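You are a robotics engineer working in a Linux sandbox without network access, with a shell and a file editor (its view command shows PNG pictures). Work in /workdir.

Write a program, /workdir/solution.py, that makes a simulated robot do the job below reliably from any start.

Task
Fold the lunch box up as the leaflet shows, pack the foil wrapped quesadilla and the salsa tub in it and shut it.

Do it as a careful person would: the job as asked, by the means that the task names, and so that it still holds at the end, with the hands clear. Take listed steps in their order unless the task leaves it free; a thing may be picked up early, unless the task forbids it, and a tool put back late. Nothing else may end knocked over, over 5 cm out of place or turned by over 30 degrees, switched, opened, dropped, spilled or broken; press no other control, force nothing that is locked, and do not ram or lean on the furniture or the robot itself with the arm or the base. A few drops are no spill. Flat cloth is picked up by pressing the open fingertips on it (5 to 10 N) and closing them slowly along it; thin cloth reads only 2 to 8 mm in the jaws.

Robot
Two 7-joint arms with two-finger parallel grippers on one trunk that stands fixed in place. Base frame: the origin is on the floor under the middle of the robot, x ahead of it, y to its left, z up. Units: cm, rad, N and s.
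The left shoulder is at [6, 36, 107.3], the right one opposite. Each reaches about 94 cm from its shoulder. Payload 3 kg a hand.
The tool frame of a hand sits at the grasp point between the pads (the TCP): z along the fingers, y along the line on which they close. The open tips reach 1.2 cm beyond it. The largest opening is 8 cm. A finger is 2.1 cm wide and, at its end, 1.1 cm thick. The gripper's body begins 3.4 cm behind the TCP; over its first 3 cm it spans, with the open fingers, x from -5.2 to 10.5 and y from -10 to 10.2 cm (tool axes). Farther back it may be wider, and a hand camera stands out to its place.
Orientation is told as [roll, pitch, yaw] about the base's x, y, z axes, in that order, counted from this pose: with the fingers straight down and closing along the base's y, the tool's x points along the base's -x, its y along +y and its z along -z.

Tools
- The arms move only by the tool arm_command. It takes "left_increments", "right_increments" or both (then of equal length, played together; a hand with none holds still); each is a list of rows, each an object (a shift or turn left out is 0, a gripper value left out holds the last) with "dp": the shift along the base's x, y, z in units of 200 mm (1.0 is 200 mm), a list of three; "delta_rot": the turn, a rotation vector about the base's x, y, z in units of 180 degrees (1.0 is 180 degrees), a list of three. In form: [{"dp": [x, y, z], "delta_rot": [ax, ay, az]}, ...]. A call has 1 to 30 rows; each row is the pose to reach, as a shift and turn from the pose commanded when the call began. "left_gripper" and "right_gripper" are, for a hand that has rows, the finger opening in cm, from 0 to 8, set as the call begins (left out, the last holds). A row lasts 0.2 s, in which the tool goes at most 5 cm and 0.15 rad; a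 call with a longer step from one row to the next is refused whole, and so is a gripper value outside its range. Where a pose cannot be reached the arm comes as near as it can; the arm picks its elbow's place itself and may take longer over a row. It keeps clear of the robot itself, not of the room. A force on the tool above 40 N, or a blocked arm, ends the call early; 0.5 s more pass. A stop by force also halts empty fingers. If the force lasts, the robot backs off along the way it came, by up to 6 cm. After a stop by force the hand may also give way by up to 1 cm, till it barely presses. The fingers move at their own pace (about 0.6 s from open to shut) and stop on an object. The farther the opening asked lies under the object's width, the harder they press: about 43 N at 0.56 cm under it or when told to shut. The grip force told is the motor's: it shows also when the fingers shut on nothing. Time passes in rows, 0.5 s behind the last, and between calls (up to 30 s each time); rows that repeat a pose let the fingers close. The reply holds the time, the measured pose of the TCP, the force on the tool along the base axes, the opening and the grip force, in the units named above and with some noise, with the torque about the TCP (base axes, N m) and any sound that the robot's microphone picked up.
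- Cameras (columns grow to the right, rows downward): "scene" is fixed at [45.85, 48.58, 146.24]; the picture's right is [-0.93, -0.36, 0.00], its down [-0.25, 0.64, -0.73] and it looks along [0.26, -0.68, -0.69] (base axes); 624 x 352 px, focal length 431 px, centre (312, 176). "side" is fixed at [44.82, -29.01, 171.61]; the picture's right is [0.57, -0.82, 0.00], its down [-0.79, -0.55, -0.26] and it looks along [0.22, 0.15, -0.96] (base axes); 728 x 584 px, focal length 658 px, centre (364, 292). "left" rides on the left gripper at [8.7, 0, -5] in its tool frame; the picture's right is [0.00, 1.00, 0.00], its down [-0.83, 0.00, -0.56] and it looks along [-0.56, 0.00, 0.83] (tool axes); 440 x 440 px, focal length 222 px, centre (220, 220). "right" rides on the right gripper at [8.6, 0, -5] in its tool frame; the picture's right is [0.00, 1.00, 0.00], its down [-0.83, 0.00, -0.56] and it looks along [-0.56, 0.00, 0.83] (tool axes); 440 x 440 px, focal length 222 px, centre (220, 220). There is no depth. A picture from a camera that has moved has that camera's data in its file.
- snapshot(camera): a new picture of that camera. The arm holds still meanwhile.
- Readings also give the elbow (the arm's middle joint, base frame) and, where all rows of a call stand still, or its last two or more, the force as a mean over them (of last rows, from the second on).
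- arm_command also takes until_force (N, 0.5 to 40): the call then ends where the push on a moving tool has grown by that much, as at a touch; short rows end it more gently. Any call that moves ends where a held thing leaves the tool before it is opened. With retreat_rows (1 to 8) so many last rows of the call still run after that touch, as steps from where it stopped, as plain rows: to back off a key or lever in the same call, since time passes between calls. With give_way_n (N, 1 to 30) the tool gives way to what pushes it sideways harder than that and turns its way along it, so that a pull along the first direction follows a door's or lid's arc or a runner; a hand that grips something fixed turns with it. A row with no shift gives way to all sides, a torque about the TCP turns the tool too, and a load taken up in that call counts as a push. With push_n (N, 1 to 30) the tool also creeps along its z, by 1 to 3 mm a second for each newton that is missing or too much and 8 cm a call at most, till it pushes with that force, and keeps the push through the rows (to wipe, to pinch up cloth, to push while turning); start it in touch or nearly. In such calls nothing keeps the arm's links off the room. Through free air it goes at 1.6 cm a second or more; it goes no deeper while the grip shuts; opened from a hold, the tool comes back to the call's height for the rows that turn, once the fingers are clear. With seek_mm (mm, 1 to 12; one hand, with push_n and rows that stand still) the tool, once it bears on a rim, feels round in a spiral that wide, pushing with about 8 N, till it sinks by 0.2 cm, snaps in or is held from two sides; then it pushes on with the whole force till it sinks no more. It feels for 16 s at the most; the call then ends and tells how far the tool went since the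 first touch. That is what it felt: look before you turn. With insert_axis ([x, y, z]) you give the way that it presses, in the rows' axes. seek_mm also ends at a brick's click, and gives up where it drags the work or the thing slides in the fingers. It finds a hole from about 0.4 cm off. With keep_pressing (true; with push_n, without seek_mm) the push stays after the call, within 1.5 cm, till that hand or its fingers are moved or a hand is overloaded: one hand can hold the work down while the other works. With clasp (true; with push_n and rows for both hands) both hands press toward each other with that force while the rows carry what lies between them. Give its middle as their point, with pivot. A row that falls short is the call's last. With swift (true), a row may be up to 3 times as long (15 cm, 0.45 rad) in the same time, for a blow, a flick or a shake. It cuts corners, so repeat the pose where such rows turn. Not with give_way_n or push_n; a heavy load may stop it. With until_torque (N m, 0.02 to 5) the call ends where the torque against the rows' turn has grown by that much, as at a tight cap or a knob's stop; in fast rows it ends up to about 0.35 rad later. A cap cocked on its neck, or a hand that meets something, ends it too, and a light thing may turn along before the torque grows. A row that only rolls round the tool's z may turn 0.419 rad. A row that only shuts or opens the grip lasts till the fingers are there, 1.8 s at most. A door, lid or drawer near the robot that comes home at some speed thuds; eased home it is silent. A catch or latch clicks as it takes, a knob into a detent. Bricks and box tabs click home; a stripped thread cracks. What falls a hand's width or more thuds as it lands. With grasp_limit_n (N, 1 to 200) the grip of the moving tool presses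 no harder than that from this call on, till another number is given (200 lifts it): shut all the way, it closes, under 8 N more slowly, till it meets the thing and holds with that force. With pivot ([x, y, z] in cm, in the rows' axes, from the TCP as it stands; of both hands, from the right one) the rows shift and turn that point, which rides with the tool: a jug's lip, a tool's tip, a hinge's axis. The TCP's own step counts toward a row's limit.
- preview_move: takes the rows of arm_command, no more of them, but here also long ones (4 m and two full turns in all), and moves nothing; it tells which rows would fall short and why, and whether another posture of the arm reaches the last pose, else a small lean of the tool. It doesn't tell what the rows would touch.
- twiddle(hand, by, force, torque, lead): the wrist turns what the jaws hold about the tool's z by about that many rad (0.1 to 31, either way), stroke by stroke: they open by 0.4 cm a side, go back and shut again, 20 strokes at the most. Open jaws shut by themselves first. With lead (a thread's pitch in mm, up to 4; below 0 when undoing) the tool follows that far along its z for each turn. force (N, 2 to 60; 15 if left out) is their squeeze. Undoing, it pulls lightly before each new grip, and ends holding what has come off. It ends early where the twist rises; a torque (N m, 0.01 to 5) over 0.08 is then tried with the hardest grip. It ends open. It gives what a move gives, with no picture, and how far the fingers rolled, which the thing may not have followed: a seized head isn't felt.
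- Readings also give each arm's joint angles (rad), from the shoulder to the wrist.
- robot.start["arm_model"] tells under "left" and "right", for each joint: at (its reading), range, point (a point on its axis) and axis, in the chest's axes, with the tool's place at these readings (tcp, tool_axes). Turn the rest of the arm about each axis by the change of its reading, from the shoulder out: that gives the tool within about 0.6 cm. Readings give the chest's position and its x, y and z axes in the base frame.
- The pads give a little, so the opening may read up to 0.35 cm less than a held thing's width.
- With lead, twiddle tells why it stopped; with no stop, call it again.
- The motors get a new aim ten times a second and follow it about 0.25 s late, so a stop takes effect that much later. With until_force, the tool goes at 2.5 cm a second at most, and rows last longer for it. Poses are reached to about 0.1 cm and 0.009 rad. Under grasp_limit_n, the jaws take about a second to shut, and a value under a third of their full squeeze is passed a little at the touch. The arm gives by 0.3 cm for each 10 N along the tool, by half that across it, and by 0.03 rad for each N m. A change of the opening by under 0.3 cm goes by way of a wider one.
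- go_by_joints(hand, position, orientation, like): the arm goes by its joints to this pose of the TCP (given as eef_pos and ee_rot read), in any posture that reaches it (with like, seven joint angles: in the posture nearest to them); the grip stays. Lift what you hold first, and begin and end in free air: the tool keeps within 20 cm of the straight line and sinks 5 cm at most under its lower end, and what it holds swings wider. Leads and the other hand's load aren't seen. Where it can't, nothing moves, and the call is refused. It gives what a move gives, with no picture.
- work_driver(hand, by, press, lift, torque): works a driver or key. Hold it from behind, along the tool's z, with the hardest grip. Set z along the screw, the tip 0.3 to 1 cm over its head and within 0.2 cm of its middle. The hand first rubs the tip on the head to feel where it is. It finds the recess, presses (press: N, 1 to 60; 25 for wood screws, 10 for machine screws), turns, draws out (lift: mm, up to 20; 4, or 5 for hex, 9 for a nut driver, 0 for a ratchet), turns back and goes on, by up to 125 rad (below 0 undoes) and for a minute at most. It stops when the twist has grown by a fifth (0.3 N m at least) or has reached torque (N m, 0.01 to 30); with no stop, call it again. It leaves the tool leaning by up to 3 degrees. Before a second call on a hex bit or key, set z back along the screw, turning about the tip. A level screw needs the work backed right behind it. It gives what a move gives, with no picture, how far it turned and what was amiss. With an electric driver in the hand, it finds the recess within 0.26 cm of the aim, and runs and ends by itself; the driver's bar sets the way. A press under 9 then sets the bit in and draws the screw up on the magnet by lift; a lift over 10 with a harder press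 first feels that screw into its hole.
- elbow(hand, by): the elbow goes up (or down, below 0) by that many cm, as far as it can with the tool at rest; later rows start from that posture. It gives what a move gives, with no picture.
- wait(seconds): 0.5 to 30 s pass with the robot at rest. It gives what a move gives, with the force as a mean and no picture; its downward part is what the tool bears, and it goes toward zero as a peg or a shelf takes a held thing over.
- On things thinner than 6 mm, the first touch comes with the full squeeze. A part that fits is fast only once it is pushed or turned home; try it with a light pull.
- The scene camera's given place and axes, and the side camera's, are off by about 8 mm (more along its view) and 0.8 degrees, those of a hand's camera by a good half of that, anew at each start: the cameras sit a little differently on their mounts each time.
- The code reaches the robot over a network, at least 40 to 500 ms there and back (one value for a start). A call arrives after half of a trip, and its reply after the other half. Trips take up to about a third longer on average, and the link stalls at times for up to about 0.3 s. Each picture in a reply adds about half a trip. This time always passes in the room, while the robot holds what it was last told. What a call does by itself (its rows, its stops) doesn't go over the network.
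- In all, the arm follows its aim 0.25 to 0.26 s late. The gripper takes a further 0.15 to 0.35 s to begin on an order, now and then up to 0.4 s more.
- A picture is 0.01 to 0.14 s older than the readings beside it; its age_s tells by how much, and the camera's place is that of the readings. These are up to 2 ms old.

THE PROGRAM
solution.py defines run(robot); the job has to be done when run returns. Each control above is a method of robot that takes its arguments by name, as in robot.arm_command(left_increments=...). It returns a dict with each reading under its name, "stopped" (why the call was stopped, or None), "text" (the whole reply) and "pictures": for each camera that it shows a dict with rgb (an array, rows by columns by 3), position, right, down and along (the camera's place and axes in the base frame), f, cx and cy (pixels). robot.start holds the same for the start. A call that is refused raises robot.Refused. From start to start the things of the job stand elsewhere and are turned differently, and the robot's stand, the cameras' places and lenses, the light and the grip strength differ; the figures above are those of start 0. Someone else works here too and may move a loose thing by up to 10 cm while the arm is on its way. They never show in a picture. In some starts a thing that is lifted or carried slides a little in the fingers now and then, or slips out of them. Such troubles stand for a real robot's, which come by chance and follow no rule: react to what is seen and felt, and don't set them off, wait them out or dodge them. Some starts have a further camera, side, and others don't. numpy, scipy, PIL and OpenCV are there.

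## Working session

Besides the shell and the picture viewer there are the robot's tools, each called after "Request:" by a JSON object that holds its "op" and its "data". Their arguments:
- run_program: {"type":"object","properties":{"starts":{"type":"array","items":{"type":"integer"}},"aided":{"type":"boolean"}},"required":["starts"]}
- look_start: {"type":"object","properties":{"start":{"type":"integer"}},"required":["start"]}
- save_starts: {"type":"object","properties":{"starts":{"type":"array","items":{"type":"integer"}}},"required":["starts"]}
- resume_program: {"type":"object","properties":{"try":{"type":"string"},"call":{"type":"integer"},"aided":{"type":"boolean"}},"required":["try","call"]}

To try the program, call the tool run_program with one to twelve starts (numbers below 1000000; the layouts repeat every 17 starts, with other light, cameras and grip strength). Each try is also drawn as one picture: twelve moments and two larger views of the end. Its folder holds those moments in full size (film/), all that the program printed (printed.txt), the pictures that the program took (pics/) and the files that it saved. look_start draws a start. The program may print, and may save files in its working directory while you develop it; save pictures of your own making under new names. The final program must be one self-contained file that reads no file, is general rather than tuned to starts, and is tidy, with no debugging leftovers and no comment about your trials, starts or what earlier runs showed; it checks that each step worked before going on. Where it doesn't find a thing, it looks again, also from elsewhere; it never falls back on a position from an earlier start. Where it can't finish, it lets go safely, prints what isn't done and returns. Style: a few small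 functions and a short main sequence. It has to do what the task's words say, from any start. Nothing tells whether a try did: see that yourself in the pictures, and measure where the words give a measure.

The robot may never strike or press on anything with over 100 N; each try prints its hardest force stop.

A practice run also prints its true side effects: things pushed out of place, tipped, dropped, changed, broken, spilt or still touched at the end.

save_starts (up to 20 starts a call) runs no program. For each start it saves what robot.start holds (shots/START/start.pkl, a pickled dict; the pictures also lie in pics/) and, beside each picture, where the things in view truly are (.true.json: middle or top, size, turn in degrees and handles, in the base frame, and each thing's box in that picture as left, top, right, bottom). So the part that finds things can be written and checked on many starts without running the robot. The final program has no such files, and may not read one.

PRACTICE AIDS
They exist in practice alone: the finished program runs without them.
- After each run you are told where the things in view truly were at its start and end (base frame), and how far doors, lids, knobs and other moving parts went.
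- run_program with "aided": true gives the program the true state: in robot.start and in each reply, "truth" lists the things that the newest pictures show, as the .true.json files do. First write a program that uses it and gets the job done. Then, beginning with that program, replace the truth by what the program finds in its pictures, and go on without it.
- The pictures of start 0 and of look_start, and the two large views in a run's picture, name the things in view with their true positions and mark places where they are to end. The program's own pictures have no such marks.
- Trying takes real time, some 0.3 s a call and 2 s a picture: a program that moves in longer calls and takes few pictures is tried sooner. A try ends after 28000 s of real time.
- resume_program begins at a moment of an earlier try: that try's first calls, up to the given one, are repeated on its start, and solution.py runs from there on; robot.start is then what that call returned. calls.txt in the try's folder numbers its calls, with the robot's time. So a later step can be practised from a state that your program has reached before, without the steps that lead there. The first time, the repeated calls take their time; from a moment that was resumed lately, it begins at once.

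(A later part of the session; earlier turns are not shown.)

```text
truly, at the end (base frame, cm): lunch box middle [48.8, -5.2, 74.1], turned -88.0 degrees; foil wrapped quesadilla middle [48.9, -7.5, 75.1], turned -176.0 degrees; lunch box inside top [49.2, -5.2, 74.3], turned -88.0 degrees; salsa tub middle [47.9, -2.7, 75.3], turned 22.0 degrees; lunch box lid middle [48.8, -5.2, 79.0], turned to 91.1 degrees (shut 90.0, open 0.0); lunch box right wall top middle [49.1, -13.2, 79.2], turned to 90.7 degrees (shut 90.0, open 0.0); lunch box left wall top middle [48.5, 2.8, 79.2], turned to 93.0 degrees (shut 90.0, open 0.0); lunch box right lid wing middle [49.0, -12.0, 77.2], turned to 103.2 degrees (shut 90.0, open 0.0); lunch box back wall middle [54.0, -5.0, 76.7], turned to 91.5 degrees (shut 90.0, open 0.0); lunch box right inner wall middle [49.1, -12.8, 76.7], turned to 88.5 degrees (shut 90.0, open 0.0); lunch box right outer wall middle [49.1, -13.5, 76.7], turned to 89.4 degrees (shut 90.0, open 0.0); lunch box right back ear middle [52.0, -13.1, 76.5], turned to 89.5 degrees (shut 90.0, open 0.0); lunch box tuck flap middle [43.8, -5.4, 76.6], turned to 88.3 degrees (shut 90.0, open 0.0); lunch box front wall middle [43.4, -5.4, 76.7], turned to 87.0 degrees (shut 90.0, open 0.0); lunch box left lid wing middle [48.5, 1.6, 77.2], turned to 103.2 degrees (shut 90.0, open 0.0); lunch box right front ear middle [46.0, -13.3, 76.7], turned to 89.4 degrees (shut 90.0, open 0.0)
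truly, parts that move: lunch box tuck flap turns from 90 (shut) to 0 (open) degrees: -0 at the start, -0 to 117.5 on the way, 88.3 at the end; lunch box lid turns from 90 (shut) to 0 (open) degrees: -0 at the start, -0.9 to 91.1 on the way, 91.1 at the end; lunch box left lid wing turns from 90 (shut) to 0 (open) degrees: 0 at the start, 0 to 172 on the way, 103.2 at the end; lunch box right lid wing turns from 90 (shut) to 0 (open) degrees: 0 at the start, 0 to 172 on the way, 103.2 at the end; lunch box back wall turns from 90 (shut) to 0 (open) degrees: -0 at the start, -0.1 to 137.3 on the way, 91.5 at the end; lunch box left back ear turns from 90 (shut) to 0 (open) degrees: 0 at the start, -2.6 to 161.3 on the way, 89.5 at the end; lunch box right back ear turns from 90 (shut) to 0 (open) degrees: 0 at the start, -1.2 to 154.5 on the way, 89.5 at the end; lunch box left outer wall turns from 90 (shut) to 0 (open) degrees: -0 at the start, -0.1 to 90.5 on the way, 89.5 at the end
The lunch box is folded, packed and shut.

start 135: the program ran to its end; ended at 750 s after 454 calls; force stops 0; side effects: none; picture: runs/120_start135/film.png
truly, at the start (base frame, cm): lunch box middle [43.2, -2.8, 74.1], turned -134.0 degrees; foil wrapped quesadilla middle [43.6, -36.3, 74.8], turned 92.0 degrees; lunch box inside top [43.5, -3.1, 74.3], turned -134.0 degrees; salsa tub middle [51.1, -50.4, 75.0], turned -33.0 degrees; lunch box left back ear middle [55.9, -0.7, 74.1], turned to 0.0 degrees (shut 90.0, open 0.0); lunch box back wall middle [48.9, -8.2, 74.1], turned to -0.0 degrees (shut 90.0, open 0.0); lunch box left lid wing middle [60.7, -7.0, 74.1], turned to 0.0 degrees (shut 90.0, open 0.0); lunch box left outer wall middle [50.8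, 5.1, 74.1], turned to -0.0 degrees (shut 90.0, open 0.0); lunch box left wall top middle [52.8, 7.2, 74.1], turned to 0.0 degrees (shut 90.0, open 0.0); lunch box lid middle [54.4, -13.5, 74.1], turned to -0.0 degrees (shut 90.0, open 0.0); lunch box left inner wall middle [54.7, 9.2, 74.1], turned to 0.0 degrees (shut 90.0, open 0.0); lunch box left front ear middle [44.8, 9.9, 74.1], turned to -0.0 degrees (shut 90.0, open 0.0); lunch box leaflet middle [78.6, -10.5, 87.3], turned -92.0 degrees; lunch box tuck flap middle [59.7, -18.5, 74.1], turned to -0.0 degrees (shut 90.0, open 0.0); lunch box front wall middle [37.6, 2.6, 74.1], turned to 0.0 degrees (shut 90.0, open 0.0); lunch box right back ear middle [41.7, -15.5, 74.1], turned to 0.0 degrees (shut 90.0, open 0.0)
truly, at the end (base frame, cm): lunch box middle [48.9, -5.3, 74.1], turned -87.0 degrees; foil wrapped quesadilla middle [49.3, -7.5, 75.1], turned 2.0 degrees; lunch box inside top [49.3, -5.2, 74.3], turned -87.0 degrees; salsa tub middle [48.3, -2.9, 75.3], turned 36.0 degrees; lunch box lid middle [49.0, -5.3, 79.0], turned to 91.3 degrees (shut 90.0, open 0.0); lunch box right wall top middle [49.4, -13.3, 79.2], turned to 90.8 degrees (shut 90.0, open 0.0); lunch box right lid wing middle [49.3, -12.0, 77.2], turned to 103.3 degrees (shut 90.0, open 0.0); lunch box left wall top middle [48.5, 2.8, 79.2], turned to 93.3 degrees (shut 90.0, open 0.0); lunch box back wall middle [54.1, -5.0, 76.7], turned to 91.3 degrees (shut 90.0, open 0.0); lunch box right inner wall middle [49.3, -12.9, 76.7], turned to 88.4 degrees (shut 90.0, open 0.0); lunch box right outer wall middle [49.4, -13.6, 76.7], turned to 89.4 degrees (shut 90.0, open 0.0); lunch box right back ear middle [52.3, -13.1, 76.5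], turned to 89.5 degrees (shut 90.0, open 0.0); lunch box tuck flap middle [44.0, -5.5, 76.6], turned to 88.0 degrees (shut 90.0, open 0.0); lunch box front wall middle [43.5, -5.5, 76.7], turned to 86.5 degrees (shut 90.0, open 0.0); lunch box right front ear middle [46.2, -13.4, 76.7], turned to 89.4 degrees (shut 90.0, open 0.0); lunch box left lid wing middle [48.6, 1.5, 77.2], turned to 103.2 degrees (shut 90.0, open 0.0)
truly, parts that move: lunch box left back ear turns from 90 (shut) to 0 (open) degrees: 0 at the start, -2.7 to 159.2 on the way, 89.5 at the end; lunch box back wall turns from 90 (shut) to 0 (open) degrees: -0 at the start, -0 to 137.3 on the way, 91.3 at the end; lunch box left lid wing turns from 90 (shut) to 0 (open) degrees: 0 at the start, 0 to 172 on the way, 103.2 at the end; lunch box left outer wall turns from 90 (shut) to 0 (open) degrees: -0 at the start, -0.1 to 90.5 on the way, 89.5 at the end; lunch box left wall top turns from 90 (shut) to 0 (open) degrees: 0 at the start, -0.2 to 98.6 on the way, 93.3 at the end; lunch box lid turns from 90 (shut) to 0 (open) degrees: -0 at the start, -0.1 to 91.4 on the way, 91.3 at the end; lunch box left inner wall turns from 90 (shut) to 0 (open) degrees: 0 at the start, 0 to 100.6 on the way, 85.9 at the end; lunch box left front ear turns from 90 (shut) to 0 (open) degrees: -0 at the start, -0.3 to 164.4 on the way, 89.4 at the end
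The lunch box is folded, packed and shut.

start 136: the program ran to its end; ended at 774 s after 489 calls; force stops 0; side effects: none; picture: runs/120_start136/film.png
truly, at the start (base frame, cm): lunch box middle [60.2, -11.8, 74.1], turned -30.0 degrees; foil wrapped quesadilla middle [49.3, -31.8, 74.8], turned 155.0 degrees; lunch box inside top [60.4, -11.5, 74.3], turned -30.0 degrees; salsa tub middle [67.8, -35.3, 75.0], turned -77.0 degrees; lunch box left inner wall middle [45.8, -3.5, 74.1], turned to 0.0 degrees (shut 90.0, open 0.0); lunch box left wall top middle [48.2, -4.9, 74.1], turned to 0.0 degrees (shut 90.0, open 0.0); lunch box left back ear middle [55.1, 0.0, 74.1], turned to 0.0 degrees (shut 90.0, open 0.0); lunch box left outer wall middle [50.7, -6.4, 74.1], turned to -0.0 degrees (shut 90.0, open 0.0); lunch box left lid wing middle [60.2, 6.2, 74.1], turned to 0.0 degrees (shut 90.0, open 0.0); lunch box left front ear middle [47.4, -13.3, 74.1], turned to -0.0 degrees (shut 90.0, open 0.0); lunch box back wall middle [64.1, -5.1, 74.1], turned to -0.0 degrees (shut 90.0, open 0.0); lunch box lid middle [67.9, 1.5, 74.1], turned to -0.0 degrees (shut 90.0, open 0.0); lunch box front wall middle [56.3, -18.5, 74.1], turned to 0.0 degrees (shut 90.0, open 0.0); lunch box tuck flap middle [71.6, 7.8, 74.1], turned to -0.0 degrees (shut 90.0, open 0.0); white lid middle [48.0, 26.2, 75.2], turned 90.0 degrees; green lid middle [56.8, 26.2, 75.2], turned 90.0 degrees
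truly, at the end (base frame, cm): lunch box middle [49.2, -5.4, 74.1], turned -88.0 degrees; foil wrapped quesadilla middle [49.3, -7.2, 75.1], turned -177.0 degrees; lunch box inside top [49.6, -5.3, 74.3], turned -88.0 degrees; salsa tub middle [48.3, -2.6, 75.3], turned -76.0 degrees; lunch box lid middle [49.2, -5.4, 79.0], turned to 91.1 degrees (shut 90.0, open 0.0); lunch box right wall top middle [49.4, -13.4, 79.3], turned to 90.1 degrees (shut 90.0, open 0.0); lunch box right lid wing middle [49.4, -12.1, 77.2], turned to 103.2 degrees (shut 90.0, open 0.0); lunch box left wall top middle [48.9, 2.7, 79.2], turned to 93.2 degrees (shut 90.0, open 0.0); lunch box back wall middle [54.3, -5.2, 76.7], turned to 91.5 degrees (shut 90.0, open 0.0); lunch box right inner wall middle [49.4, -13.0, 76.7], turned to 89.1 degrees (shut 90.0, open 0.0); lunch box right outer wall middle [49.4, -13.7, 76.7], turned to 89.4 degrees (shut 90.0, open 0.0); lunch box right back ear middle [52.3, -13.3, 76.5], turned to 89.5 degrees (shut 90.0, open 0.0); lunch box tuck flap middle [44.2, -5.5, 76.6], turned to 88.3 degrees (shut 90.0, open 0.0); lunch box front wall middle [43.8, -5.5, 76.7], turned to 86.5 degrees (shut 90.0, open 0.0); lunch box right front ear middle [46.3, -13.5, 76.7], turned to 89.4 degrees (shut 90.0, open 0.0); lunch box left lid wing middle [49.0, 1.4, 77.2], turned to 103.3 degrees (shut 90.0, open 0.0)
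truly, parts that move: lunch box left inner wall turns from 90 (shut) to 0 (open) degrees: 0 at the start, -0.1 to 109.6 on the way, 86 at the end; lunch box left wall top turns from 90 (shut) to 0 (open) degrees: 0 at the start, -0.2 to 98.7 on the way, 93.2 at the end; lunch box left back ear turns from 90 (shut) to 0 (open) degrees: 0 at the start, -2.9 to 161.1 on the way, 89.5 at the end; lunch box left outer wall turns from 90 (shut) to 0 (open) degrees: -0 at the start, -0 to 90.5 on the way, 89.5 at the end; lunch box left lid wing turns from 90 (shut) to 0 (open) degrees: 0 at the start, 0 to 172 on the way, 103.3 at the end; lunch box left front ear turns from 90 (shut) to 0 (open) degrees: -0 at the start, -0.2 to 165.2 on the way, 89.4 at the end; lunch box back wall turns from 90 (shut) to 0 (open) degrees: -0 at the start, -0.1 to 137.5 on the way, 91.5 at the end; lunch box lid turns from 90 (shut) to 0 (open) degrees: -0 at the start, -0.3 to 91.1 on the way, 91.1 at the end
The lunch box is folded, packed and shut.

start 137: the program ran to its end; ended at 1070 s after 636 calls; force stops 0; side effects: none; picture: runs/120_start137/film.png
truly, at the start (base frame, cm): lunch box middle [59.1, -9.8, 74.1], turned -133.0 degrees; foil wrapped quesadilla middle [65.5, -37.3, 74.8], turned 148.0 degrees; lunch box inside top [59.4, -10.1, 74.3], turned -133.0 degrees; salsa tub middle [50.9, -36.2, 75.0], turned 120.0 degrees; lunch box front wall middle [53.5, -4.5, 74.1], turned to 0.0 degrees (shut 90.0, open 0.0); lunch box left front ear middle [60.6, 2.9, 74.1], turned to -0.0 degrees (shut 90.0, open 0.0); lunch box left outer wall middle [66.6, -1.9, 74.1], turned to -0.0 degrees (shut 90.0, open 0.0); lunch box left wall top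 middle [68.6, 0.2, 74.1], turned to 0.0 degrees (shut 90.0, open 0.0); lunch box left inner wall middle [70.5, 2.3, 74.1], turned to 0.0 degrees (shut 90.0, open 0.0); lunch box right front ear middle [46.5, -12.1, 74.1], turned to -0.0 degrees (shut 90.0, open 0.0); lunch box back wall middle [64.8, -15.2, 74.1], turned to -0.0 degrees (shut 90.0, open 0.0); lunch box left back ear middle [71.7, -7.6, 74.1], turned to 0.0 degrees (shut 90.0, open 0.0); lunch box right outer wall middle [51.7, -17.8, 74.1], turned to -0.0 degrees (shut 90.0, open 0.0); lunch box right wall top middle [49.7, -19.9, 74.1], turned to 0.0 degrees (shut 90.0, open 0.0); lunch box right back ear middle [57.7, -22.6, 74.1], turned to 0.0 degrees (shut 90.0, open 0.0); lunch box right inner wall middle [47.8, -21.9, 74.1], turned to 0.0 degrees (shut 90.0, open 0.0)
truly, at the end (base frame, cm): lunch box middle [48.3, -4.2, 74.2], turned -89.0 degrees; foil wrapped quesadilla middle [48.4, -6.3, 75.1], turned -178.0 degrees; lunch box inside top [48.7, -4.2, 74.3], turned -89.0 degrees; salsa tub middle [47.6, -1.7, 75.3], turned 123.0 degrees; lunch box left wall top middle [48.2, 3.8, 79.2], turned to 95.2 degrees (shut 90.0, open 0.0); lunch box left lid wing middle [48.0, 2.6, 79.0], turned to 103.3 degrees (shut 90.0, open 0.0); lunch box lid middle [48.7, -4.2, 80.7], turned to 73.5 degrees (shut 90.0, open 0.0); lunch box left back ear middle [51.1, 3.9, 76.6], turned to 89.4 degrees (shut 90.0, open 0.0); lunch box left outer wall middle [48.2, 4.2, 76.7], turned to 89.5 degrees (shut 90.0, open 0.0); lunch box left inner wall middle [48.2, 3.5, 76.7], turned to 85.2 degrees (shut 90.0, open 0.0); lunch box left front ear middle [45.0, 3.8, 76.7], turned to 89.4 degrees (shut 90.0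, open 0.0); lunch box tuck flap middle [43.5, -4.3, 80.0], turned to 97.8 degrees (shut 90.0, open 0.0); lunch box back wall middle [53.5, -4.1, 76.7], turned to 89.7 degrees (shut 90.0, open 0.0); lunch box front wall middle [42.9, -4.3, 76.7], turned to 86.9 degrees (shut 90.0, open 0.0); lunch box right lid wing middle [48.2, -11.0, 79.0], turned to 103.3 degrees (shut 90.0, open 0.0); lunch box right wall top middle [48.4, -12.2, 79.3], turned to 90.5 degrees (shut 90.0, open 0.0)
truly, parts that move: lunch box front wall turns from 90 (shut) to 0 (open) degrees: 0 at the start, 0 to 99.5 on the way, 86.9 at the end; lunch box left front ear turns from 90 (shut) to 0 (open) degrees: -0 at the start, -0.4 to 163.5 on the way, 89.4 at the end; lunch box left outer wall turns from 90 (shut) to 0 (open) degrees: -0 at the start, -0.1 to 90.5 on the way, 89.5 at the end; lunch box left wall top turns from 90 (shut) to 0 (open) degrees: 0 at the start, -0.2 to 98.9 on the way, 95.2 at the end; lunch box left inner wall turns from 90 (shut) to 0 (open) degrees: 0 at the start, 0 to 98.8 on the way, 85.2 at the end; lunch box right front ear turns from 90 (shut) to 0 (open) degrees: -0 at the start, -0 to 163.7 on the way, 89.4 at the end; lunch box back wall turns from 90 (shut) to 0 (open) degrees: -0 at the start, -0 to 137.4 on the way, 89.7 at the end; lunch box left back ear turns from 90 (shut) to 0 (open) degrees: 0 at the start, -2.6 to 159 on the way, 89.4 at the end
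Stopped: the wing is not in the fingers. Not done: shut lid
```

View /workdir/runs/120_start137/film.png

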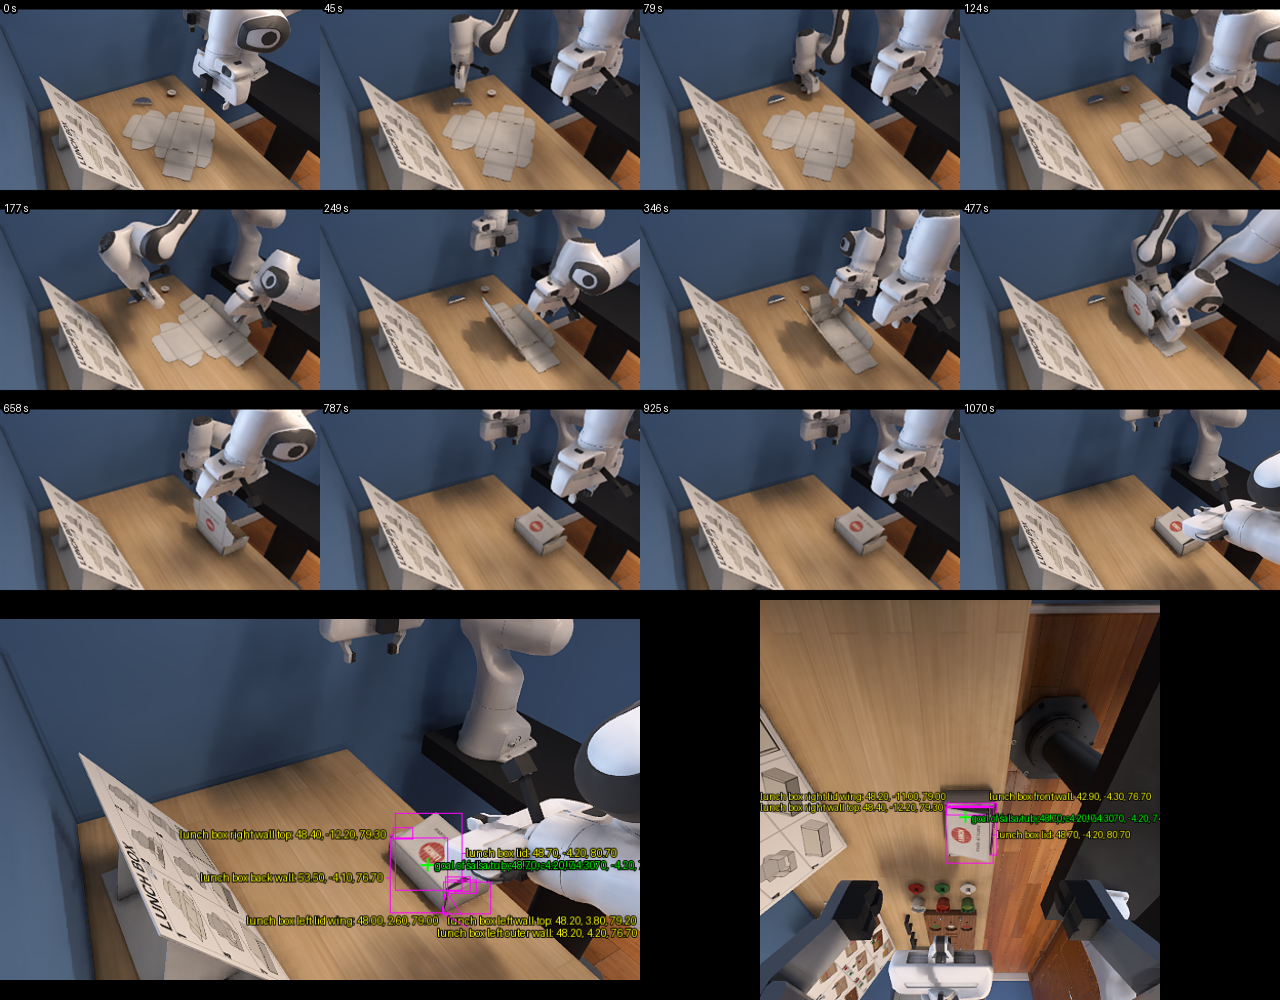

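```bash
cd /workdir && ls runs/120_start137 runs/120_start137/pics | head -80; cat runs/120_start137/printed.txt | tail; cat src/d_steps.py
```

```text
runs/120_start137:
calls.txt
film
film.png
pics
printed.txt
solution.py

runs/120_start137/pics:
000_left.json
000_left.png
000_right.json
000_right.png
000_scene.json
000_scene.png
000_side.json
000_side.png
006_left.json
006_left.png
007_right.json
007_right.png
009_left.json
009_left.png
010_right.json
010_right.png
013_left.json
013_left.png
014_right.json
014_right.png
016_left.json
016_left.png
017_right.json
017_right.png
027_right.json
027_right.png
032_right.json
032_right.png
037_right.json
037_right.png
048_right.json
048_right.png
054_right.json
054_right.png
060_right.json
060_right.png
071_right.json
071_right.png
076_left.json
076_left.png
077_right.json
077_right.png
093_left.json
093_left.png
094_right.json
094_right.png
107_left.json
107_left.png
108_right.json
108_right.png
151_right.json
151_right.png
164_right.json
164_right.png
179_right.json
179_right.png
183_left.json
183_left.png
201_left.json
201_left.png
213_right.json
213_right.png
228_right.json
228_right.png
235_right.json
235_right.png
237_right.json
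237_right.png
251_right.json
251_right.png
257_right.json
Stopped: the wing is not in the fingers. Not done: shut lid


# ---------------------------------------------------------------- fingers on the card

def face(crease, flat, up, a, r):
    """The point r from the crease on the outside of a panel that is folded by a, and the outside's normal."""
    normal = sind(a) * flat - cosd(a) * up
    return crease + r * (cosd(a) * flat + sind(a) * up) + .15 * normal, normal


def bearing(frame, contact, turn, gap=0., toward=None, overlap=0.):
    """The pose in which a fingertip bears on a panel: the one that lies toward a direction, or else both, shut."""
    point, normal = contact
    sides = (-1, 1) if toward is None else (np.sign(turn[:, 1] @ toward),)
    finger = np.array([(x, k * (gap / 2 + back * (1.1 + .41 * d)), 1.2 - d)
                       for k in sides for x in (-1, 1) for back in (0, 1) for d in (0, 1.6)])
    tip = np.array([0, np.mean(sides) * (gap / 2 + (1.1 + .41 * overlap if overlap else .55)), 1.2 - overlap])
    return frame.pose(point + normal * ((tip - finger) @ turn.T @ normal).max(), turn, tip)


def standing(frame, u, v, w, turn):
    """The pose with the fingertips over (u, v) and their lowest corner at w."""
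    return frame.pose((u, v, w + .9 * abs(turn[2, 0])), turn)


def on_front(frame, u, lean, fold, depth=2.2, tipped=0.):
    """The pose that grips the front wall at this fold, with the floor tipped up about its back crease."""
    foot, a = np.array([u, 5.27 - 10.54 * cosd(tipped), .15 + 10.54 * sind(tipped)]), fold + tipped
    return frame.pose(foot + (4.93 - depth) * np.array([0, -cosd(a), sind(a)]), rot(X, 90 - a) @ hand(0, lean))


def grip_card(arm):
    arm.stay(grip=0)
    check(.12 < arm.gap < .6, 'the card is not in the fingers')


def stand_on(arm, frame, u, v, turn, newtons):
    arm.reach(standing(frame, u, v, .8, turn))
    arm.press(newtons)


def lift_off(arm, height=0.):
    arm.shift(1.6 * Z, step=.5, jolts=1)
    if height:
        arm.shift(height * Z)


# ---------------------------------------------------------------- making room

# Pairs of places on the flat blank for two fingertips.
PRESS_POINTS = np.array([[(-12.5, 3, 0), (12.5, 3, 0)], [(0, -7.5, 0), (0, 17.5, 0)],
                         [(-12, -3, 0), (5, 16, 0)], [(12, -3, 0), (-5, 16, 0)]])


def feel_table(job):
    """Touches the blank at a handy place, which gives the table's height."""
    arm, points = job.right, job.box.frame.point(PRESS_POINTS.reshape(-1, 3))
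    x, y, _ = min(points, key=lambda point: np.hypot(point[0] - 48, point[1] + 20))
    arm.fly(job.at(x, y).pose((0, 0, 2), hand(0)), 10 * Z, 0)
    arm.stay(15, push_n=6)
    check(arm.force[2] > 2, 'the table was not felt')
    job.sight.table = arm.pose[0][2] - 1.5
    lift_off(arm)
    job.look(arm)


def get_bearings(job):
    """Finds the blank, then learns from it the table's height and how the cameras sit."""
    job.survey()
    job.sight.learn_wood(job.pictures)
    job.find_box(job.pictures, spread=180, calibrate=True)
    feel_table(job)
    job.find_box(job.pictures, spread=8, calibrate=True)
    job.edge, job.right_end = job.sight.table_sides(job.pictures)
    job.find_loose_food()


def grasp_turn(job, food):
    """The turn of the hand that closes across the food and keeps clear of the wall beside the table, or None."""
    wrist = [(6.5 * cosd(a), 6.5 * sind(a)) for a in range(0, 360, 30)]
    outline = np.array([(10.5, 0), *product((-3.2, 3.2), (-11, 11)), *wrist])

    def cost(camera):
        skew = abs(wrap(2 * (camera - food.frame.yaw))) / 2 if food is job.quesadilla else 0
        clear = food.frame.origin[1] + (outline @ hand(camera)[1, :2]).min() > job.right_end - .7
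        return skew / 15 + abs(camera - 180) / 200 if clear and skew < 20 else np.inf
    camera = min(range(96, 277), key=cost)
    return hand(camera) if cost(camera) < np.inf else None


def slide(arm, start, by, turn):
    """Shut fingertips come down on a thing's top and pull it along."""
    for height in (9, 5):
        arm.fly((start + height * Z, turn), grip=0)
    arm.feel((start + 1.5 * Z, turn))
    arm.stay(10, push_n=5)
    check(arm.force[2] > 1 and arm.pose[0][2] > start[2] + .4, 'the food is not under the fingertips')
    arm.shift(by, step=.3, push_n=5)
    lift_off(arm)
    arm.fly((start + by + 9 * Z, turn), rise=False)


def pick(job, food):
    """Takes the food by its upper part, so that the hand need not go deep into the box."""
    arm, off_middle = job.right, .7 if food is job.quesadilla else 0

    def pose(height, turn):
        return food.frame.point((0, 0, height)) + off_middle * turn[:, 0], turn

    def still_there():
        return job.sight.fills_outline(food, *job.snap(arm, gap=arm.gap))
    for _ in range(8):
        before, turn = food.frame.origin, grasp_turn(job, food)
        cramped = np.maximum((40, job.right_end + 12, 0) - before, 0)
        place, turn = pose(11, hand(100) if turn is None else turn)
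        arm.fly((place + cramped, turn), 3 * Z, 7.4)
        job.find_food(food, job.snap(arm))
        turn = grasp_turn(job, food)
        if np.linalg.norm(food.frame.origin - before) > 2.5:
            continue
        if turn is None:
            slide(arm, food.frame.point((0, 0, food.height)) - .8 * Y, 4 * Y, hand(96, -6))
            job.find_food(food, job.snap(arm))
            continue
        if not arm.feel(pose(11, turn)):
            job.right_end += .8
            continue
        arm.reach(pose(4, turn), step=3)
        if arm.feel(pose(food.height + .25, turn)) and still_there():
            arm.stay(3, grip=0, grasp_limit_n=15)
            if 3.5 < arm.gap < 5.2:
                job.carried = food
                return arm.shift(3 * Z, step=2)
            arm.stay(grip=7.4)
    raise Failed(f'the {food.name} is not in the fingers')


def carry_food(job, *path):
    for pose in path:
        job.right.move(pose, step=3)
        check(job.right.gap > 3, f'the {job.carried.name} slipped out')


def lower(job, *path):
    """Lowers the food until it stands. If it slips out on the way, the fingertips feel it lie there."""
    arm = job.right
    touched = not arm.feel(*path)
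    low = arm.pose[0][2] < path[-1][0][2] + 1.3
    check(low and (touched or arm.gap > 3), f'the {job.carried.name} was not set down')
    job.carried = None


def leave_food(arm):
    arm.stay(grip=arm.gap + .6, grasp_limit_n=200, jolts=1)
    arm.shift(4 * Z, step=1.5)


def lay_down(job):
    """Puts the carried food on a free place by the table's right end."""
    sight, food = job.sight, job.carried
    free = job.bare.copy()
    for other in job.others(food):
        sight.paint(free, other.outline, 0)
    y = max(job.right_end + 12, -43)
    room = cv2.distanceTransform(free, cv2.DIST_L2, 3)[:, np.searchsorted(sight.ys, y)] * sight.CELL
    x = sight.xs[(10 * np.minimum(room, 5) - abs(sight.xs - 52)).argmax()]
    food.frame = Frame((x, y, sight.table), 0)
    low, turn = food.frame.point((0, 0, food.height + .2)), hand(180)
    carry_food(job, (np.r_[x, y, job.right.aim[0][2]], turn), (low + 2 * Z, turn))
    lower(job, (low, turn))
    leave_food(job.right)
    job.right.shift(6 * Z)


def set_aside(job, food):
    """Moves food that lies within the sweep of the flaps out of it."""
    if food.outline[:, 1].max() > -36.5:
        pick(job, food)
        lay_down(job)
        job.find_food(food, job.snap(job.right))


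def drag(job, goal):
    """Two fingertips pull the blank along. It slips under them, so they go a quarter farther than it should."""
    start, middle = job.box.frame, np.array([0, 4, 0])
    turn = np.clip(1.25 * wrap(goal.yaw - start.yaw), -50, 50)
    shift = 1.25 * (goal.point(middle) - start.point(middle))

    def frame_at(f):
        yaw = start.yaw + f * turn
        return Frame(start.point(middle) + f * shift - rot(Z, yaw) @ middle, yaw)

    def azimuth(pair):
        return np.degrees(np.arctan2(*(pair[0] - pair[1])[1::-1]))

    def awkward(pair):
        nearest = min(frame_at(f).point(pair)[:, 0].min() for f in (0, 1))
        return abs(wrap(start.yaw + azimuth(pair) + turn / 2 - 82)) + 20 * max(0, job.edge + 3 - nearest)
    pair = min([*PRESS_POINTS, *PRESS_POINTS[:, ::-1]], key=awkward)

    def pose(arm, f, w):
        frame, point = frame_at(f), pair[job.arms.index(arm)]
        lean = np.clip(56 - frame.point(point)[0], 0, 18)
        upright = frame.axes @ hand(azimuth(pair) + 90 + 90 * arm.side)
        return Frame(frame.point(point), 0).pose((0, 0, w + sind(lean)), rot(Y, lean) @ upright)
    for arm in job.arms:
        arm.fly(pose(arm, 0, 8), grip=0, elbow_out=3 - 4 * arm.side)
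    job.play({arm: [pose(arm, 0, .7)] for arm in job.arms}, step=2)
    job.play({arm: [arm.aim] * 5 for arm in job.arms}, push_n=5)
    job.box.frame = frame_at(.5)
    with suppress(Failed):
        job.play({arm: [pose(arm, f, arm.aim[0][2] - pose(arm, 0, 0)[0][2]) for f in np.linspace(0, 1, 8)[1:]]
                  for arm in job.arms}, step=.7, push_n=5)
        job.box.frame = frame_at(.8)
    away = (0, .3), (0, .6), (0, 2), (0, 8), (5, 22)
    job.play({arm: [(arm.aim[0] + (0, -arm.side * out, up), arm.aim[1]) for out, up in away] for arm in job.arms})


def bring_to_edge(job):
    """Turns the blank in the open, then lays it with its front wall over the table's edge."""
    for _ in range(12):
        for arm in job.arms:
            job.view(arm)
        job.find_box(job.snap(*job.arms), ('front', 'back') if job.box.folds['front'] else ())
        goal, (u, v, _) = job.at(job.edge + 7.2, -9), job.at(job.edge + 7.2, -9).local(job.box.frame.origin)
        turn = abs(wrap(goal.yaw - job.box.frame.yaw))
        if turn < 4 and abs(u) < 1.5 and abs(v) < .8:
            return
        drag(job, goal if turn < 25 else job.at(max(job.edge + 13, 40), -11))
    raise Failed('the blank does not follow the fingers')


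# ---------------------------------------------------------------- front and back walls

def lift_front(job):
    """The right hand holds the blank down while a pad of the left lifts the overhanging wall, then grips it."""
    left, right = job.arms
    frame, turn = job.frame(left), rot(X, 17) @ hand(0, -8)

    def pad(a, overlap, bite, gap=7.):
        r = 4.93 - bite
        edge = face(np.array([6.1, -5.27, .15]), -Y, Z, a, r)[0]
        return frame.pose(edge + overlap * rot(X, 17) @ -Z, turn, (0, -np.sign(turn[1, 1]) * gap / 2, 1.2))
    left.fly(pad(0, -3.5, -2.5), 6 * Z, 7, elbow_out=7)
    right.fly(standing(job.frame(right), 6, 5.8, 4, hand(0, -6)), 4 * Z, 8, elbow_out=None if job.edge < 33 else 7)
    right.reach(standing(job.frame(right), 6, 5.8, .8, hand(0, -6)))
    left.reach(*[pad(0, 1.2, bite) for bite in (-1.5, -.6, .4)], step=.5)
    right.press(26)
    job.box.frame = Frame(frame.point((0, .5, 0)), frame.yaw)
    frame = job.frame(left)
    lifting = (0, 1.2, 0), (12, 1.2, .2), (25, 1.2, .15), (40, 1.63, .1), (60, 2.2, .1)
    left.move(*[pad(a, *keyed(a, lifting)) for a in (3, 7, 12, 18, 25, 32, 39, 46, 53, 60, 67)], step=1)
    for gap in (4.5, 2):
        left.move(pad(69, 2.2, 0, gap), grip=gap)
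    right.ease_off(15)
    left.move(pad(69, 2.2, 0, .3), grip=0, jolts=1)
    check(.12 < left.gap < .9, 'the front wall is not in the fingers')
    job.holder = left


def raise_front(job):
    """Creases the back wall by tipping the floor up, and folds the front wall far over so that it stays up."""
    left, right = job.arms
    bring_to_edge(job)
    lift_front(job)
    frame, turn = job.frame(right), hand(270, 30)

    def wall(fold, tipped=0):
        return on_front(frame.of(left), 6.1, -8, fold, tipped=tipped)
    lift_off(right)
    right.move(*[standing(frame, 11.4, *place) for place in ((12, 3, hand(0)), (12, 3, turn), (7.8, 1.5, turn))])
    stand_on(right, frame, 11.4, 7.8, turn, 14)
    left.move(*[wall(69 - a, a) for a in (*range(0, 69, 4), *range(60, 19, -5))], step=1.5)
    lift_off(right)
    right.move(standing(frame, 11.4, 10, 8, turn), standing(frame, 11.4, 20, 14, turn))
    left.move(*[wall(a, 4) for a in (65, 80, 90, 100, 108, 115, 108, 100)], step=1.5)
    nearer = np.clip(frame.origin[0] - 45.7, 0, 2) * -X
    left.move(*[(wall(a, 4)[0] + f * nearer, wall(a, 4)[1]) for a, f in ((90, .4), (80, .8), (68, 1))], step=1)
    job.box.frame = Frame(frame.origin + nearer, frame.yaw)
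    release(job, 4.2)
    job.look(right, dict(front=60, back=19))
    check(job.box.folds['front'] > 40, 'the front wall does not stay up')


def raise_back(job):
    """The left hand pins a side flap while the right sweeps the lid, and with it the back wall, far over."""
    left, right = job.arms
    left.fly(standing(job.frame(left), 17, 0, 4, hand(0, -8)), 7 * Z, 6, elbow_out=5)
    stand_on(left, job.frame(left), 17, 0, hand(0, -8), 20)
    frame = job.look(right, dict(front=job.box.folds['front'], back=max(job.box.folds['back'], 19)))
    crease, turn, start = np.array([3.5, 5.27, .15]), hand(270, 20), job.box.folds['back']
    check(start > 9, 'the lid does not stand off the table')

    def by_edge(a, overlap, behind=0):
        return frame.pose(face(crease + behind * Y, Y, Z, a, 19.7)[0], turn, (1, 0, 1.2 - overlap))

    def by_face(a, r=None):
        r = r or np.interp(a, (75, 110, 140), (17.7, 16, 12))
        return frame.pose(face(crease, Y, Z, a, r)[0], turn, (1, 0, 1.2))
    overlap = np.clip(19.7 * sind(start) - 1.5, 1.5, 4)
    right.fly(frame.offset(by_edge(start, 0), (8, 0, 12)), grip=0)
    right.fly(by_edge(start, -3, 1.5), 5 * Z)
    right.move(by_edge(start, overlap, 1.5))
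    right.move(*[by_edge(a, np.interp(a, (start, 70), (overlap, 2))) for a in np.linspace(start, 70, 12)],
               *[by_face(a) for a in range(75, 141, 5)], step=2.5)
    right.move(by_face(146), step=.5)
    right.move(*[by_face(a) for a in range(140, 64, -5)], by_face(65, 23), step=3)
    lift_off(left, 9)
    job.look(right, dict(front=60, back=70, lid=0))
< truncated lines 392-530 >
...x.folds[arm.name + ' side'] > 30, 'the side flap does not stay up')


def roll_in(job, arm):
    """One finger stands the side flap up and rolls it over the ears, then the other closes on it from outside."""
    frame = job.frame(arm)

    def inner_wall(a):
        rim = min(.75 * a, 70)
        crease = np.array([8.33 - .7 * sind(rim), -.7, 5.24 + .7 * cosd(rim)])
        contact = face(crease, Z, -X, a, np.interp(a, (90, 145), (3.5, 3.4)))
        return bearing(frame, contact, hand(270, 0, np.interp(a, (40, 100), (20, 4))), 5, -X)
    job.clicks, start = 0, min(job.box.folds[arm.name + ' side'] - 6, 46)
    up = [bearing(frame, on_flap(a, 10.75, -.7), hand(270, 0, 20), 5, -X, 1.6) for a in np.linspace(start, 90, 8)]
    arm.fly(frame.offset(up[0], 1.5 * X), 6 * Z, 5, elbow_out=1 - 3 * arm.side)
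    arm.move(*up, step=1.5)
    arm.move(*[inner_wall(a) for a in range(10, 141, 10)], step=1)
    arm.move(frame.pose((8, -.7, 1.9), hand(270, 0, 2)), step=.5)
    for gap in (3.2, 1.4):
        arm.stay(grip=gap)


def click_home(job, arm):
    """Pinches the double wall and presses on its rim with the palm. Tells whether the tabs clicked into the floor."""
    def press_rim(rows):
        with suppress(Failed):
            arm.stay(rows, push_n=28)
    arm.reach(job.frame(arm).pose((8, -.7, 1.15), hand(270)), step=.3)
    arm.stay(3, grip=.85)
    press_rim(14)
    arm.stay(3, grip=3, jolts=2)
    if job.clicks < 2:
        arm.shift(1.7 * Z)
        arm.stay(grip=1.4)
        return False
    locked = [f'{arm.name} {panel}' for panel in ('side', 'rim', 'inner', 'front ear', 'back ear')]
    job.box.folds.update(dict.fromkeys(locked, 90), front=88, back=88)
    press_rim(10)
    arm.shift(8 * Z)
    return True


FIRST_PLACE, SECOND_PLACE, LAST_PLACE = (53, -10), (54, -17), (48, -5)


def fold_right_ears(job):
    arm = job.right
    hold_box(job, job.left, LEANING, FIRST_PLACE)
    if job.box.folds['right back ear'] < 30:
        start_back_ear(job, arm)
    fold_ear(job, arm, 'front', FRONT_EAR, 0, 165, elbow_out=-2)
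    job.look(arm, dict(back=job.box.folds['back']))
    fold_ear(job, arm, 'back', BACK_EAR, 30, 165, elbow_out=-12, twist=2)
    job.view(arm, rise=False)
    job.look(arm, dict(back=job.box.folds['back']), ('right front ear', 'right back ear'), fly=False)


def crease_right_flap(job):
    hold_box(job, job.left, LEANING, FIRST_PLACE)
    crease_flap(job, job.right, (78, 72), 112)


def fold_left_ears(job):
    arm = job.left
    hold_box(job, job.right, UPRIGHT, FIRST_PLACE)
    fold_ear(job, arm, 'front', FRONT_EAR, 0, 145, elbow_out=10)
    job.look(arm, dict(back=job.box.folds['back']), ['left front ear'])


def lock_right_side(job):
    """The left hand keeps both walls upright, by the back wall and the front ear, while the right rolls its side in.

    The rim only drops between the walls when the front wall leans out a little, so the left hand eases off for that.
    """
    left, right = job.arms
    if job.box.folds['right inner']:
        return
    frame = hold_box(job, right, UPRIGHT, FIRST_PLACE)

    def clamp(u, v, w):
        return frame.pose((u, v, w), hand(180, 75), (-1.05, 4, 1.2))
    swing_front(job, 90)
    left.fly(clamp(14, 11, 7.5), 4 * Z, 8, elbow_out=4)
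    left.move(clamp(8.6, 11, 6.2), clamp(8.6, 6.4, 6.2), step=1.5)
    left.reach(clamp(8.1, 5.55, 5.6), step=.6)
    left.bear_down(15)
    release(job)
    job.holder = left
    job.look(right, {'front': 92, 'back': 87, 'right side': job.box.folds['right side']})
    check(min(job.box.folds['front'], job.box.folds['back']) > 81, 'the walls are not held upright')
    roll_in(job, right)
    for newtons in (2.9, 2, 15, 1.4, 15, 5):
        left.ease_off(newtons)
        if click_home(job, right):
            left.shift(1.5 * Z, step=.5)
            left.move(frame.offset(left.aim, (7, 1, 1)), frame.offset(left.aim, (10, 1, 9)))
            job.holder = None
            return
        left.bear_down(15)
    raise Failed('the tabs did not click home')


def crease_left_flap(job):
    arm = job.left
    hold_box(job, job.right, LOCKED, SECOND_PLACE)
    if job.box.folds['left back ear'] < 30:
        start_back_ear(job, arm)
    fold_ear(job, arm, 'back', BACK_EAR, 35, 163, elbow_out=None)
    fold_ear(job, arm, 'front', FRONT_EAR_LOCKED, 55, 168, elbow_out=10)
    job.look(arm, folded=('left front ear', 'left back ear'))
    crease_flap(job, arm, (88, 88), 88)


def lock_left_side(job):
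    """The tabs drag on the floor here, so the hand first pinches them into place with a slight lift."""
    arm = job.left
    if job.box.folds['left inner']:
        return
    hold_box(job, job.right, LOCKED, SECOND_PLACE)
    roll_in(job, arm)
    release(job)
    arm.shift(.4 * Z, step=.1, grip=.85)
    arm.stay(grip=1.4)
    check(any(click_home(job, arm) for _ in range(5)), 'the tabs did not click home')


# ---------------------------------------------------------------- packing and shutting

def place_box(job):
    """Carries the open box to where both hands can get at it from the sides."""
    hold_box(job, job.left, LOCKED, LAST_PLACE)
    release(job)


def slide_fallen(job, food):
    """Slides fallen food to where it can be taken again or, within the box, to the nearer of the two places."""
    arm, turn, back = job.right, hand(270), 1.2 if food is job.quesadilla else 0
    for tries in range(4):
        frame = job.frame(arm)
        u, v, _ = frame.local(food.frame.origin)
        placed = 1.8 < abs(u) < 3.2 and (tries or not back)
        if u < 8 and (placed or tries == 3):
            job.packed[food] = np.sign(u)
        if u > 21 or food in job.packed:
            return
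        arm.fly(frame.pose((22, -2, 10), turn), grip=0)
        if u < 8:
            top, by, roll = (u, min(v, -.3 - back)), (1.6 * (2.5 * np.sign(u) - u), back, 0), 0
        else:
            top, by, roll = (u + .3, v), (min(24 - u, 9), 0, 0), 18
        slide(arm, frame.point((*top, food.height + .3)), frame.axes @ by, frame.axes @ hand(270, 0, roll))
        arm.move(frame.pose((22, -2, 10), turn))
        if not job.find_in_box(food):
            job.find_food(food, job.snap(arm))


def pack(job, food):
    """The quesadilla goes right up to the back wall, which leaves room for the tuck flap in front of it."""
    arm, (u, v, w) = job.right, (2.1, .1, 1.2) if food is job.quesadilla else (2.5, -.3, 2.3)
    u *= -job.packed.get(job.quesadilla, -1)
    job.view(job.left, 17.5)
    slide_fallen(job, food)
    if food in job.packed:
        return
    pick(job, food)
    turn = hand(270)
    carry_food(job, job.frame(arm).pose((20, -1, 4), turn))
    frame = job.look(job.left, fly=False).of(arm)
    carry_food(job, *[frame.pose(place, turn) for place in ((15, -.9, 7.5), (u, -.9, 7.5))])
    lower(job, *[frame.pose(place, turn) for place in ((u, -.9, w + .6), (u, v, w + .5), (u, v, w))])
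    job.packed[food] = np.sign(u)
    leave_food(arm)
    arm.move(frame.pose((u, -2, 9), turn), frame.pose((22, -3, 9), turn))


HINGE = np.array([0, 5.53, 5.18])


def along_lid(a):
    return np.array([0, -sind(a), cosd(a)])


def fold_wing(job, arm):
    """From the side, one finger turns the lid's wing in, and both then pinch it flat against the lid."""
    frame, turn = job.frame(arm), hand(180, 70)
    crease = HINGE + 6.5 * along_lid(-3) + 7.2 * X
    path = [bearing(frame, face(crease, X, -Y, a, 3), turn, 4, -Y) for a in (*range(0, 91, 10), *range(99, 136, 9))]
    arm.fly(frame.offset(path[0], (5, 1.2, 0)), 6 * Z, 4, elbow_out=2 - 2 * arm.side)
    arm.move(frame.offset(path[0], 1.2 * Y), *path, step=1.5)
    arm.move(*[frame.pose(crease + (-2.5, -.2, 0), turn)] * 6, step=.5, grip=0, grasp_limit_n=15)
    check(.35 < arm.gap < 3, 'the wing is not in the fingers')
    job.holder, job.box.folds[arm.name + ' wing'] = arm, 103


def leave_wing(job, arm):
    arm.stay(grip=5, grasp_limit_n=200)
    arm.move(job.frame(arm).offset(arm.aim, (8, 0, 1)), step=2)


# For each angle of the lid: the tuck flap's fold and the hand's roll.
SHUTTING = (-3, 110, -30), (60, 112, 15), (68, 110, 14), (76, 100, 9), (84, 92, 3), (91.5, 90, 0)


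def astride(frame, lid):
    """One finger on the lid and the other on its tuck flap, which that keeps folded."""
    flap, roll = keyed(lid, SHUTTING)
    turn = rot(X, roll) @ hand(0, -8)
    reach = 10.17 + .15 * np.tan(np.radians(flap / 2)) - 3.5 * sind(flap - 90 + lid - roll) / sind(flap)
    place = HINGE + (1, -.3, 0) + reach * along_lid(lid) + .15 * along_lid(lid - 90)
    return frame.pose(place, turn, (0, np.sign(turn[1, 1]) * 1.75, 1.2))


def fold_wings(job):
    left, right = job.arms
    frame = job.look(left, dict(lid=job.box.folds['lid']))
    top = [frame.pose(HINGE + 3.5 * X + r * along_lid(-3), hand(0, -12)) for r in (15.6, 11.6)]
    left.fly(top[0], 3 * Z, 4, elbow_out=5)
    left.move(top[1], step=2)
    grip_card(left)
    fold_wing(job, right)
    left.let_go(5, 4)
    left.move(frame.offset(left.aim, 18 * X))
    fold_wing(job, left)
    leave_wing(job, right)


def fold_tuck(job):
    """The left hand holds the upright lid by its wing while the right folds the tuck flap over and stays on it."""
    left, right = job.arms
    if job.holder is not left:
        fold_wing(job, left)
    frame = job.look(right, dict(lid=0))
    crease, turn = HINGE + X + 10.17 * along_lid(-3), rot(X, -30) @ hand(0, -8)
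    contacts = [face(crease, along_lid(-3), along_lid(87), a, 3.3) for a in range(0, 101, 10)]
    path = [bearing(frame, contact, turn, 3.5, -Y) for contact in contacts]
    right.fly(frame.offset(path[0], 1.5 * Y), 5 * Z, 3.5)
    right.move(*path, astride(frame, -3), step=1.5)
    job.box.folds['tuck'] = 68
    leave_wing(job, left)


def hold_rim(job):
    """The left hand presses on the front part of its side wall, clear of the lid."""
    def rim(u, w):
        return job.frame(job.left).pose((u, -2.4, w), hand(180, 80), (-1.05, 0, 1.2))
    if job.holder is not job.left:
        job.left.fly(rim(15, 10), 6 * Z, elbow_out=4)
    job.left.move(rim(15, 10), rim(8.3, 7), step=2.5, grip=2.5)
    job.left.reach(rim(8.15, 5.9))
    job.left.bear_down(22)
    job.holder = job.left


def refold_tuck(job):
    """Two fingertips come down on either side of the half open lid's edge and squeeze the tuck flap in again."""
    arm, frame = job.right, job.frame(job.right)

    def pose(lid, flap):
        crease = HINGE + (1, -.25, 0) + 10.17 * along_lid(lid)
        return frame.pose(crease, rot(X, lid + flap / 2 - 90) @ hand(0, -8), (0, 0, 1.4 - 3.2 * sind(flap / 2)))
    arm.fly(pose(28, 65), 5 * Z, 5.4)
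    arm.move(*[pose(lid, 65) for lid in (35, 40, 45, 50)], step=1.2)
    for flap in (80, 92, 103, 113):
        arm.move(pose(50, flap), grip=6.4 * cosd(flap / 2))


def tuck_lid(job):
    """The right hand leads the tuck flap in behind the front wall; the left keeps the box still till it is in."""
    left, right = job.arms

    def closing(*angles):
        return [astride(job.frame(right), a) for a in range(*angles)]
    if job.box.folds['lid'] < 20:
        fold_tuck(job)
        hold_rim(job)
        right.move(*closing(0, 56, 5), step=1.2)
    else:
        job.look(right, dict(lid=job.box.folds['lid']))
        hold_rim(job)
        refold_tuck(job)
    check(right.feel(*closing(60, 76, 3), force=12), 'the tuck flap does not go in')
    left.find_aim()
    left.move(*[job.frame(left).offset(left.aim, by) for by in ((0, 0, .4), (.3, 0, .8), (8, 0, 3))], step=2)
    right.move(*[job.frame(right).offset(pose, -.35 * Y) for pose in closing(78, 91, 3)], step=1.2)
    lift_off(right, 8)
    left.move(job.frame(left).offset(left.aim, (2, 0, 16)))
    job.holder = None


def see_lid_down(job):
    """Looks from above the box, from where an open lid would stand out beyond its far end."""
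    box = job.box
    job.view(job.right, 2)
    guesses = [(box.frame, {**box.folds, 'lid': a, 'tuck': 90 if a > 70 else 68}) for a in (92, 50, 35, 20, 0)]
    match = job.sight.best_fit(box, job.snap(job.right), (), guesses)
    check(match > .5 and box.folds['lid'] > 70, 'the lid sprang open')


def shut_lid(job):
    """Tucks the lid in, presses it down, feels its height and sees that it stays."""
    arm = job.right
    if job.box.folds['lid'] < 70:
        tuck_lid(job)
    see_lid_down(job)
    arm.fly(job.frame(arm).pose((0, -3.2, 7.5), hand(0, -8)), 4 * Z, 0)
    arm.stay(14, push_n=8)
    height = arm.pose[0][2] - 1.2 - job.sight.table
    lift_off(arm)
    check(height < 5.7, 'the lid is not right down')
    see_lid_down(job)


# ---------------------------------------------------------------- the job

def clear_hands(job):
    """Frees both hands from the box, the one that holds it last, takes them up and apart and puts down any food."""
    if job.right.gap < 3:
        job.carried = None
    arms = sorted(job.arms, key=lambda arm: arm is job.holder)
    job.holder = job.grip = None
    for arm in arms:
        laden = job.carried and arm is job.right
        arm.find_aim()
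        with suppress(Failed):
            if not laden:
                arm.stay(grip=np.clip(4.5, arm.gap + .6, arm.gap + 2.5) if arm.gap > .12 else 0, grasp_limit_n=200)
            arm.shift(Z, step=.5, jolts=1)
            arm.shift(-6 * arm.aim[1][:, 2], step=2)
            arm.rise(job.sight.table + (10 if laden else 24))
    for arm in arms:
        with suppress(Failed):
            arm.shift(-arm.side * np.clip(16 + arm.side * (arm.aim[0][1] + 10), 0, 12) * Y)
    if job.carried:
        lay_down(job)


def recover(job):
    """Lets go and looks the table over afresh."""
    clear_hands(job)
    if job.edge:
        job.survey()
        creases = 'front', 'back', 'lid', 'left side', 'right side'
        check(job.sight.find_again(job.box, job.pictures, creases), 'the box is not in sight')
        job.find_loose_food()


def attempt(job, step, *arguments):
    """Does a step, with five more tries if it fails. Returns None, or the last problem."""
    problem = None
    for _ in range(6):
        try:
            if problem:
                recover(job)
            return step(job, *arguments)
        except Failed as failure:
            problem = failure
    return problem


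def run(robot):
    job = Job(robot)
    steps = [(get_bearings,), *[(set_aside, food) for food in job.food], (raise_front,), (raise_back,),
             (fold_right_ears,), (crease_right_flap,), (fold_left_ears,), (lock_right_side,),
             (crease_left_flap,), (lock_left_side,), (place_box,), *[(pack, food) for food in job.food],
             (fold_wings,), (shut_lid,)]
    for number, step in enumerate(steps):
        problem = attempt(job, *step)
        if problem:
            with suppress(Failed):
                clear_hands(job)
            print(f'Stopped: {problem}. Not done:', ', '.join(s[0].__name__.replace('_', ' ') for s in steps[number:]))
            return
    print('The lunch box is folded, packed and shut.')
```

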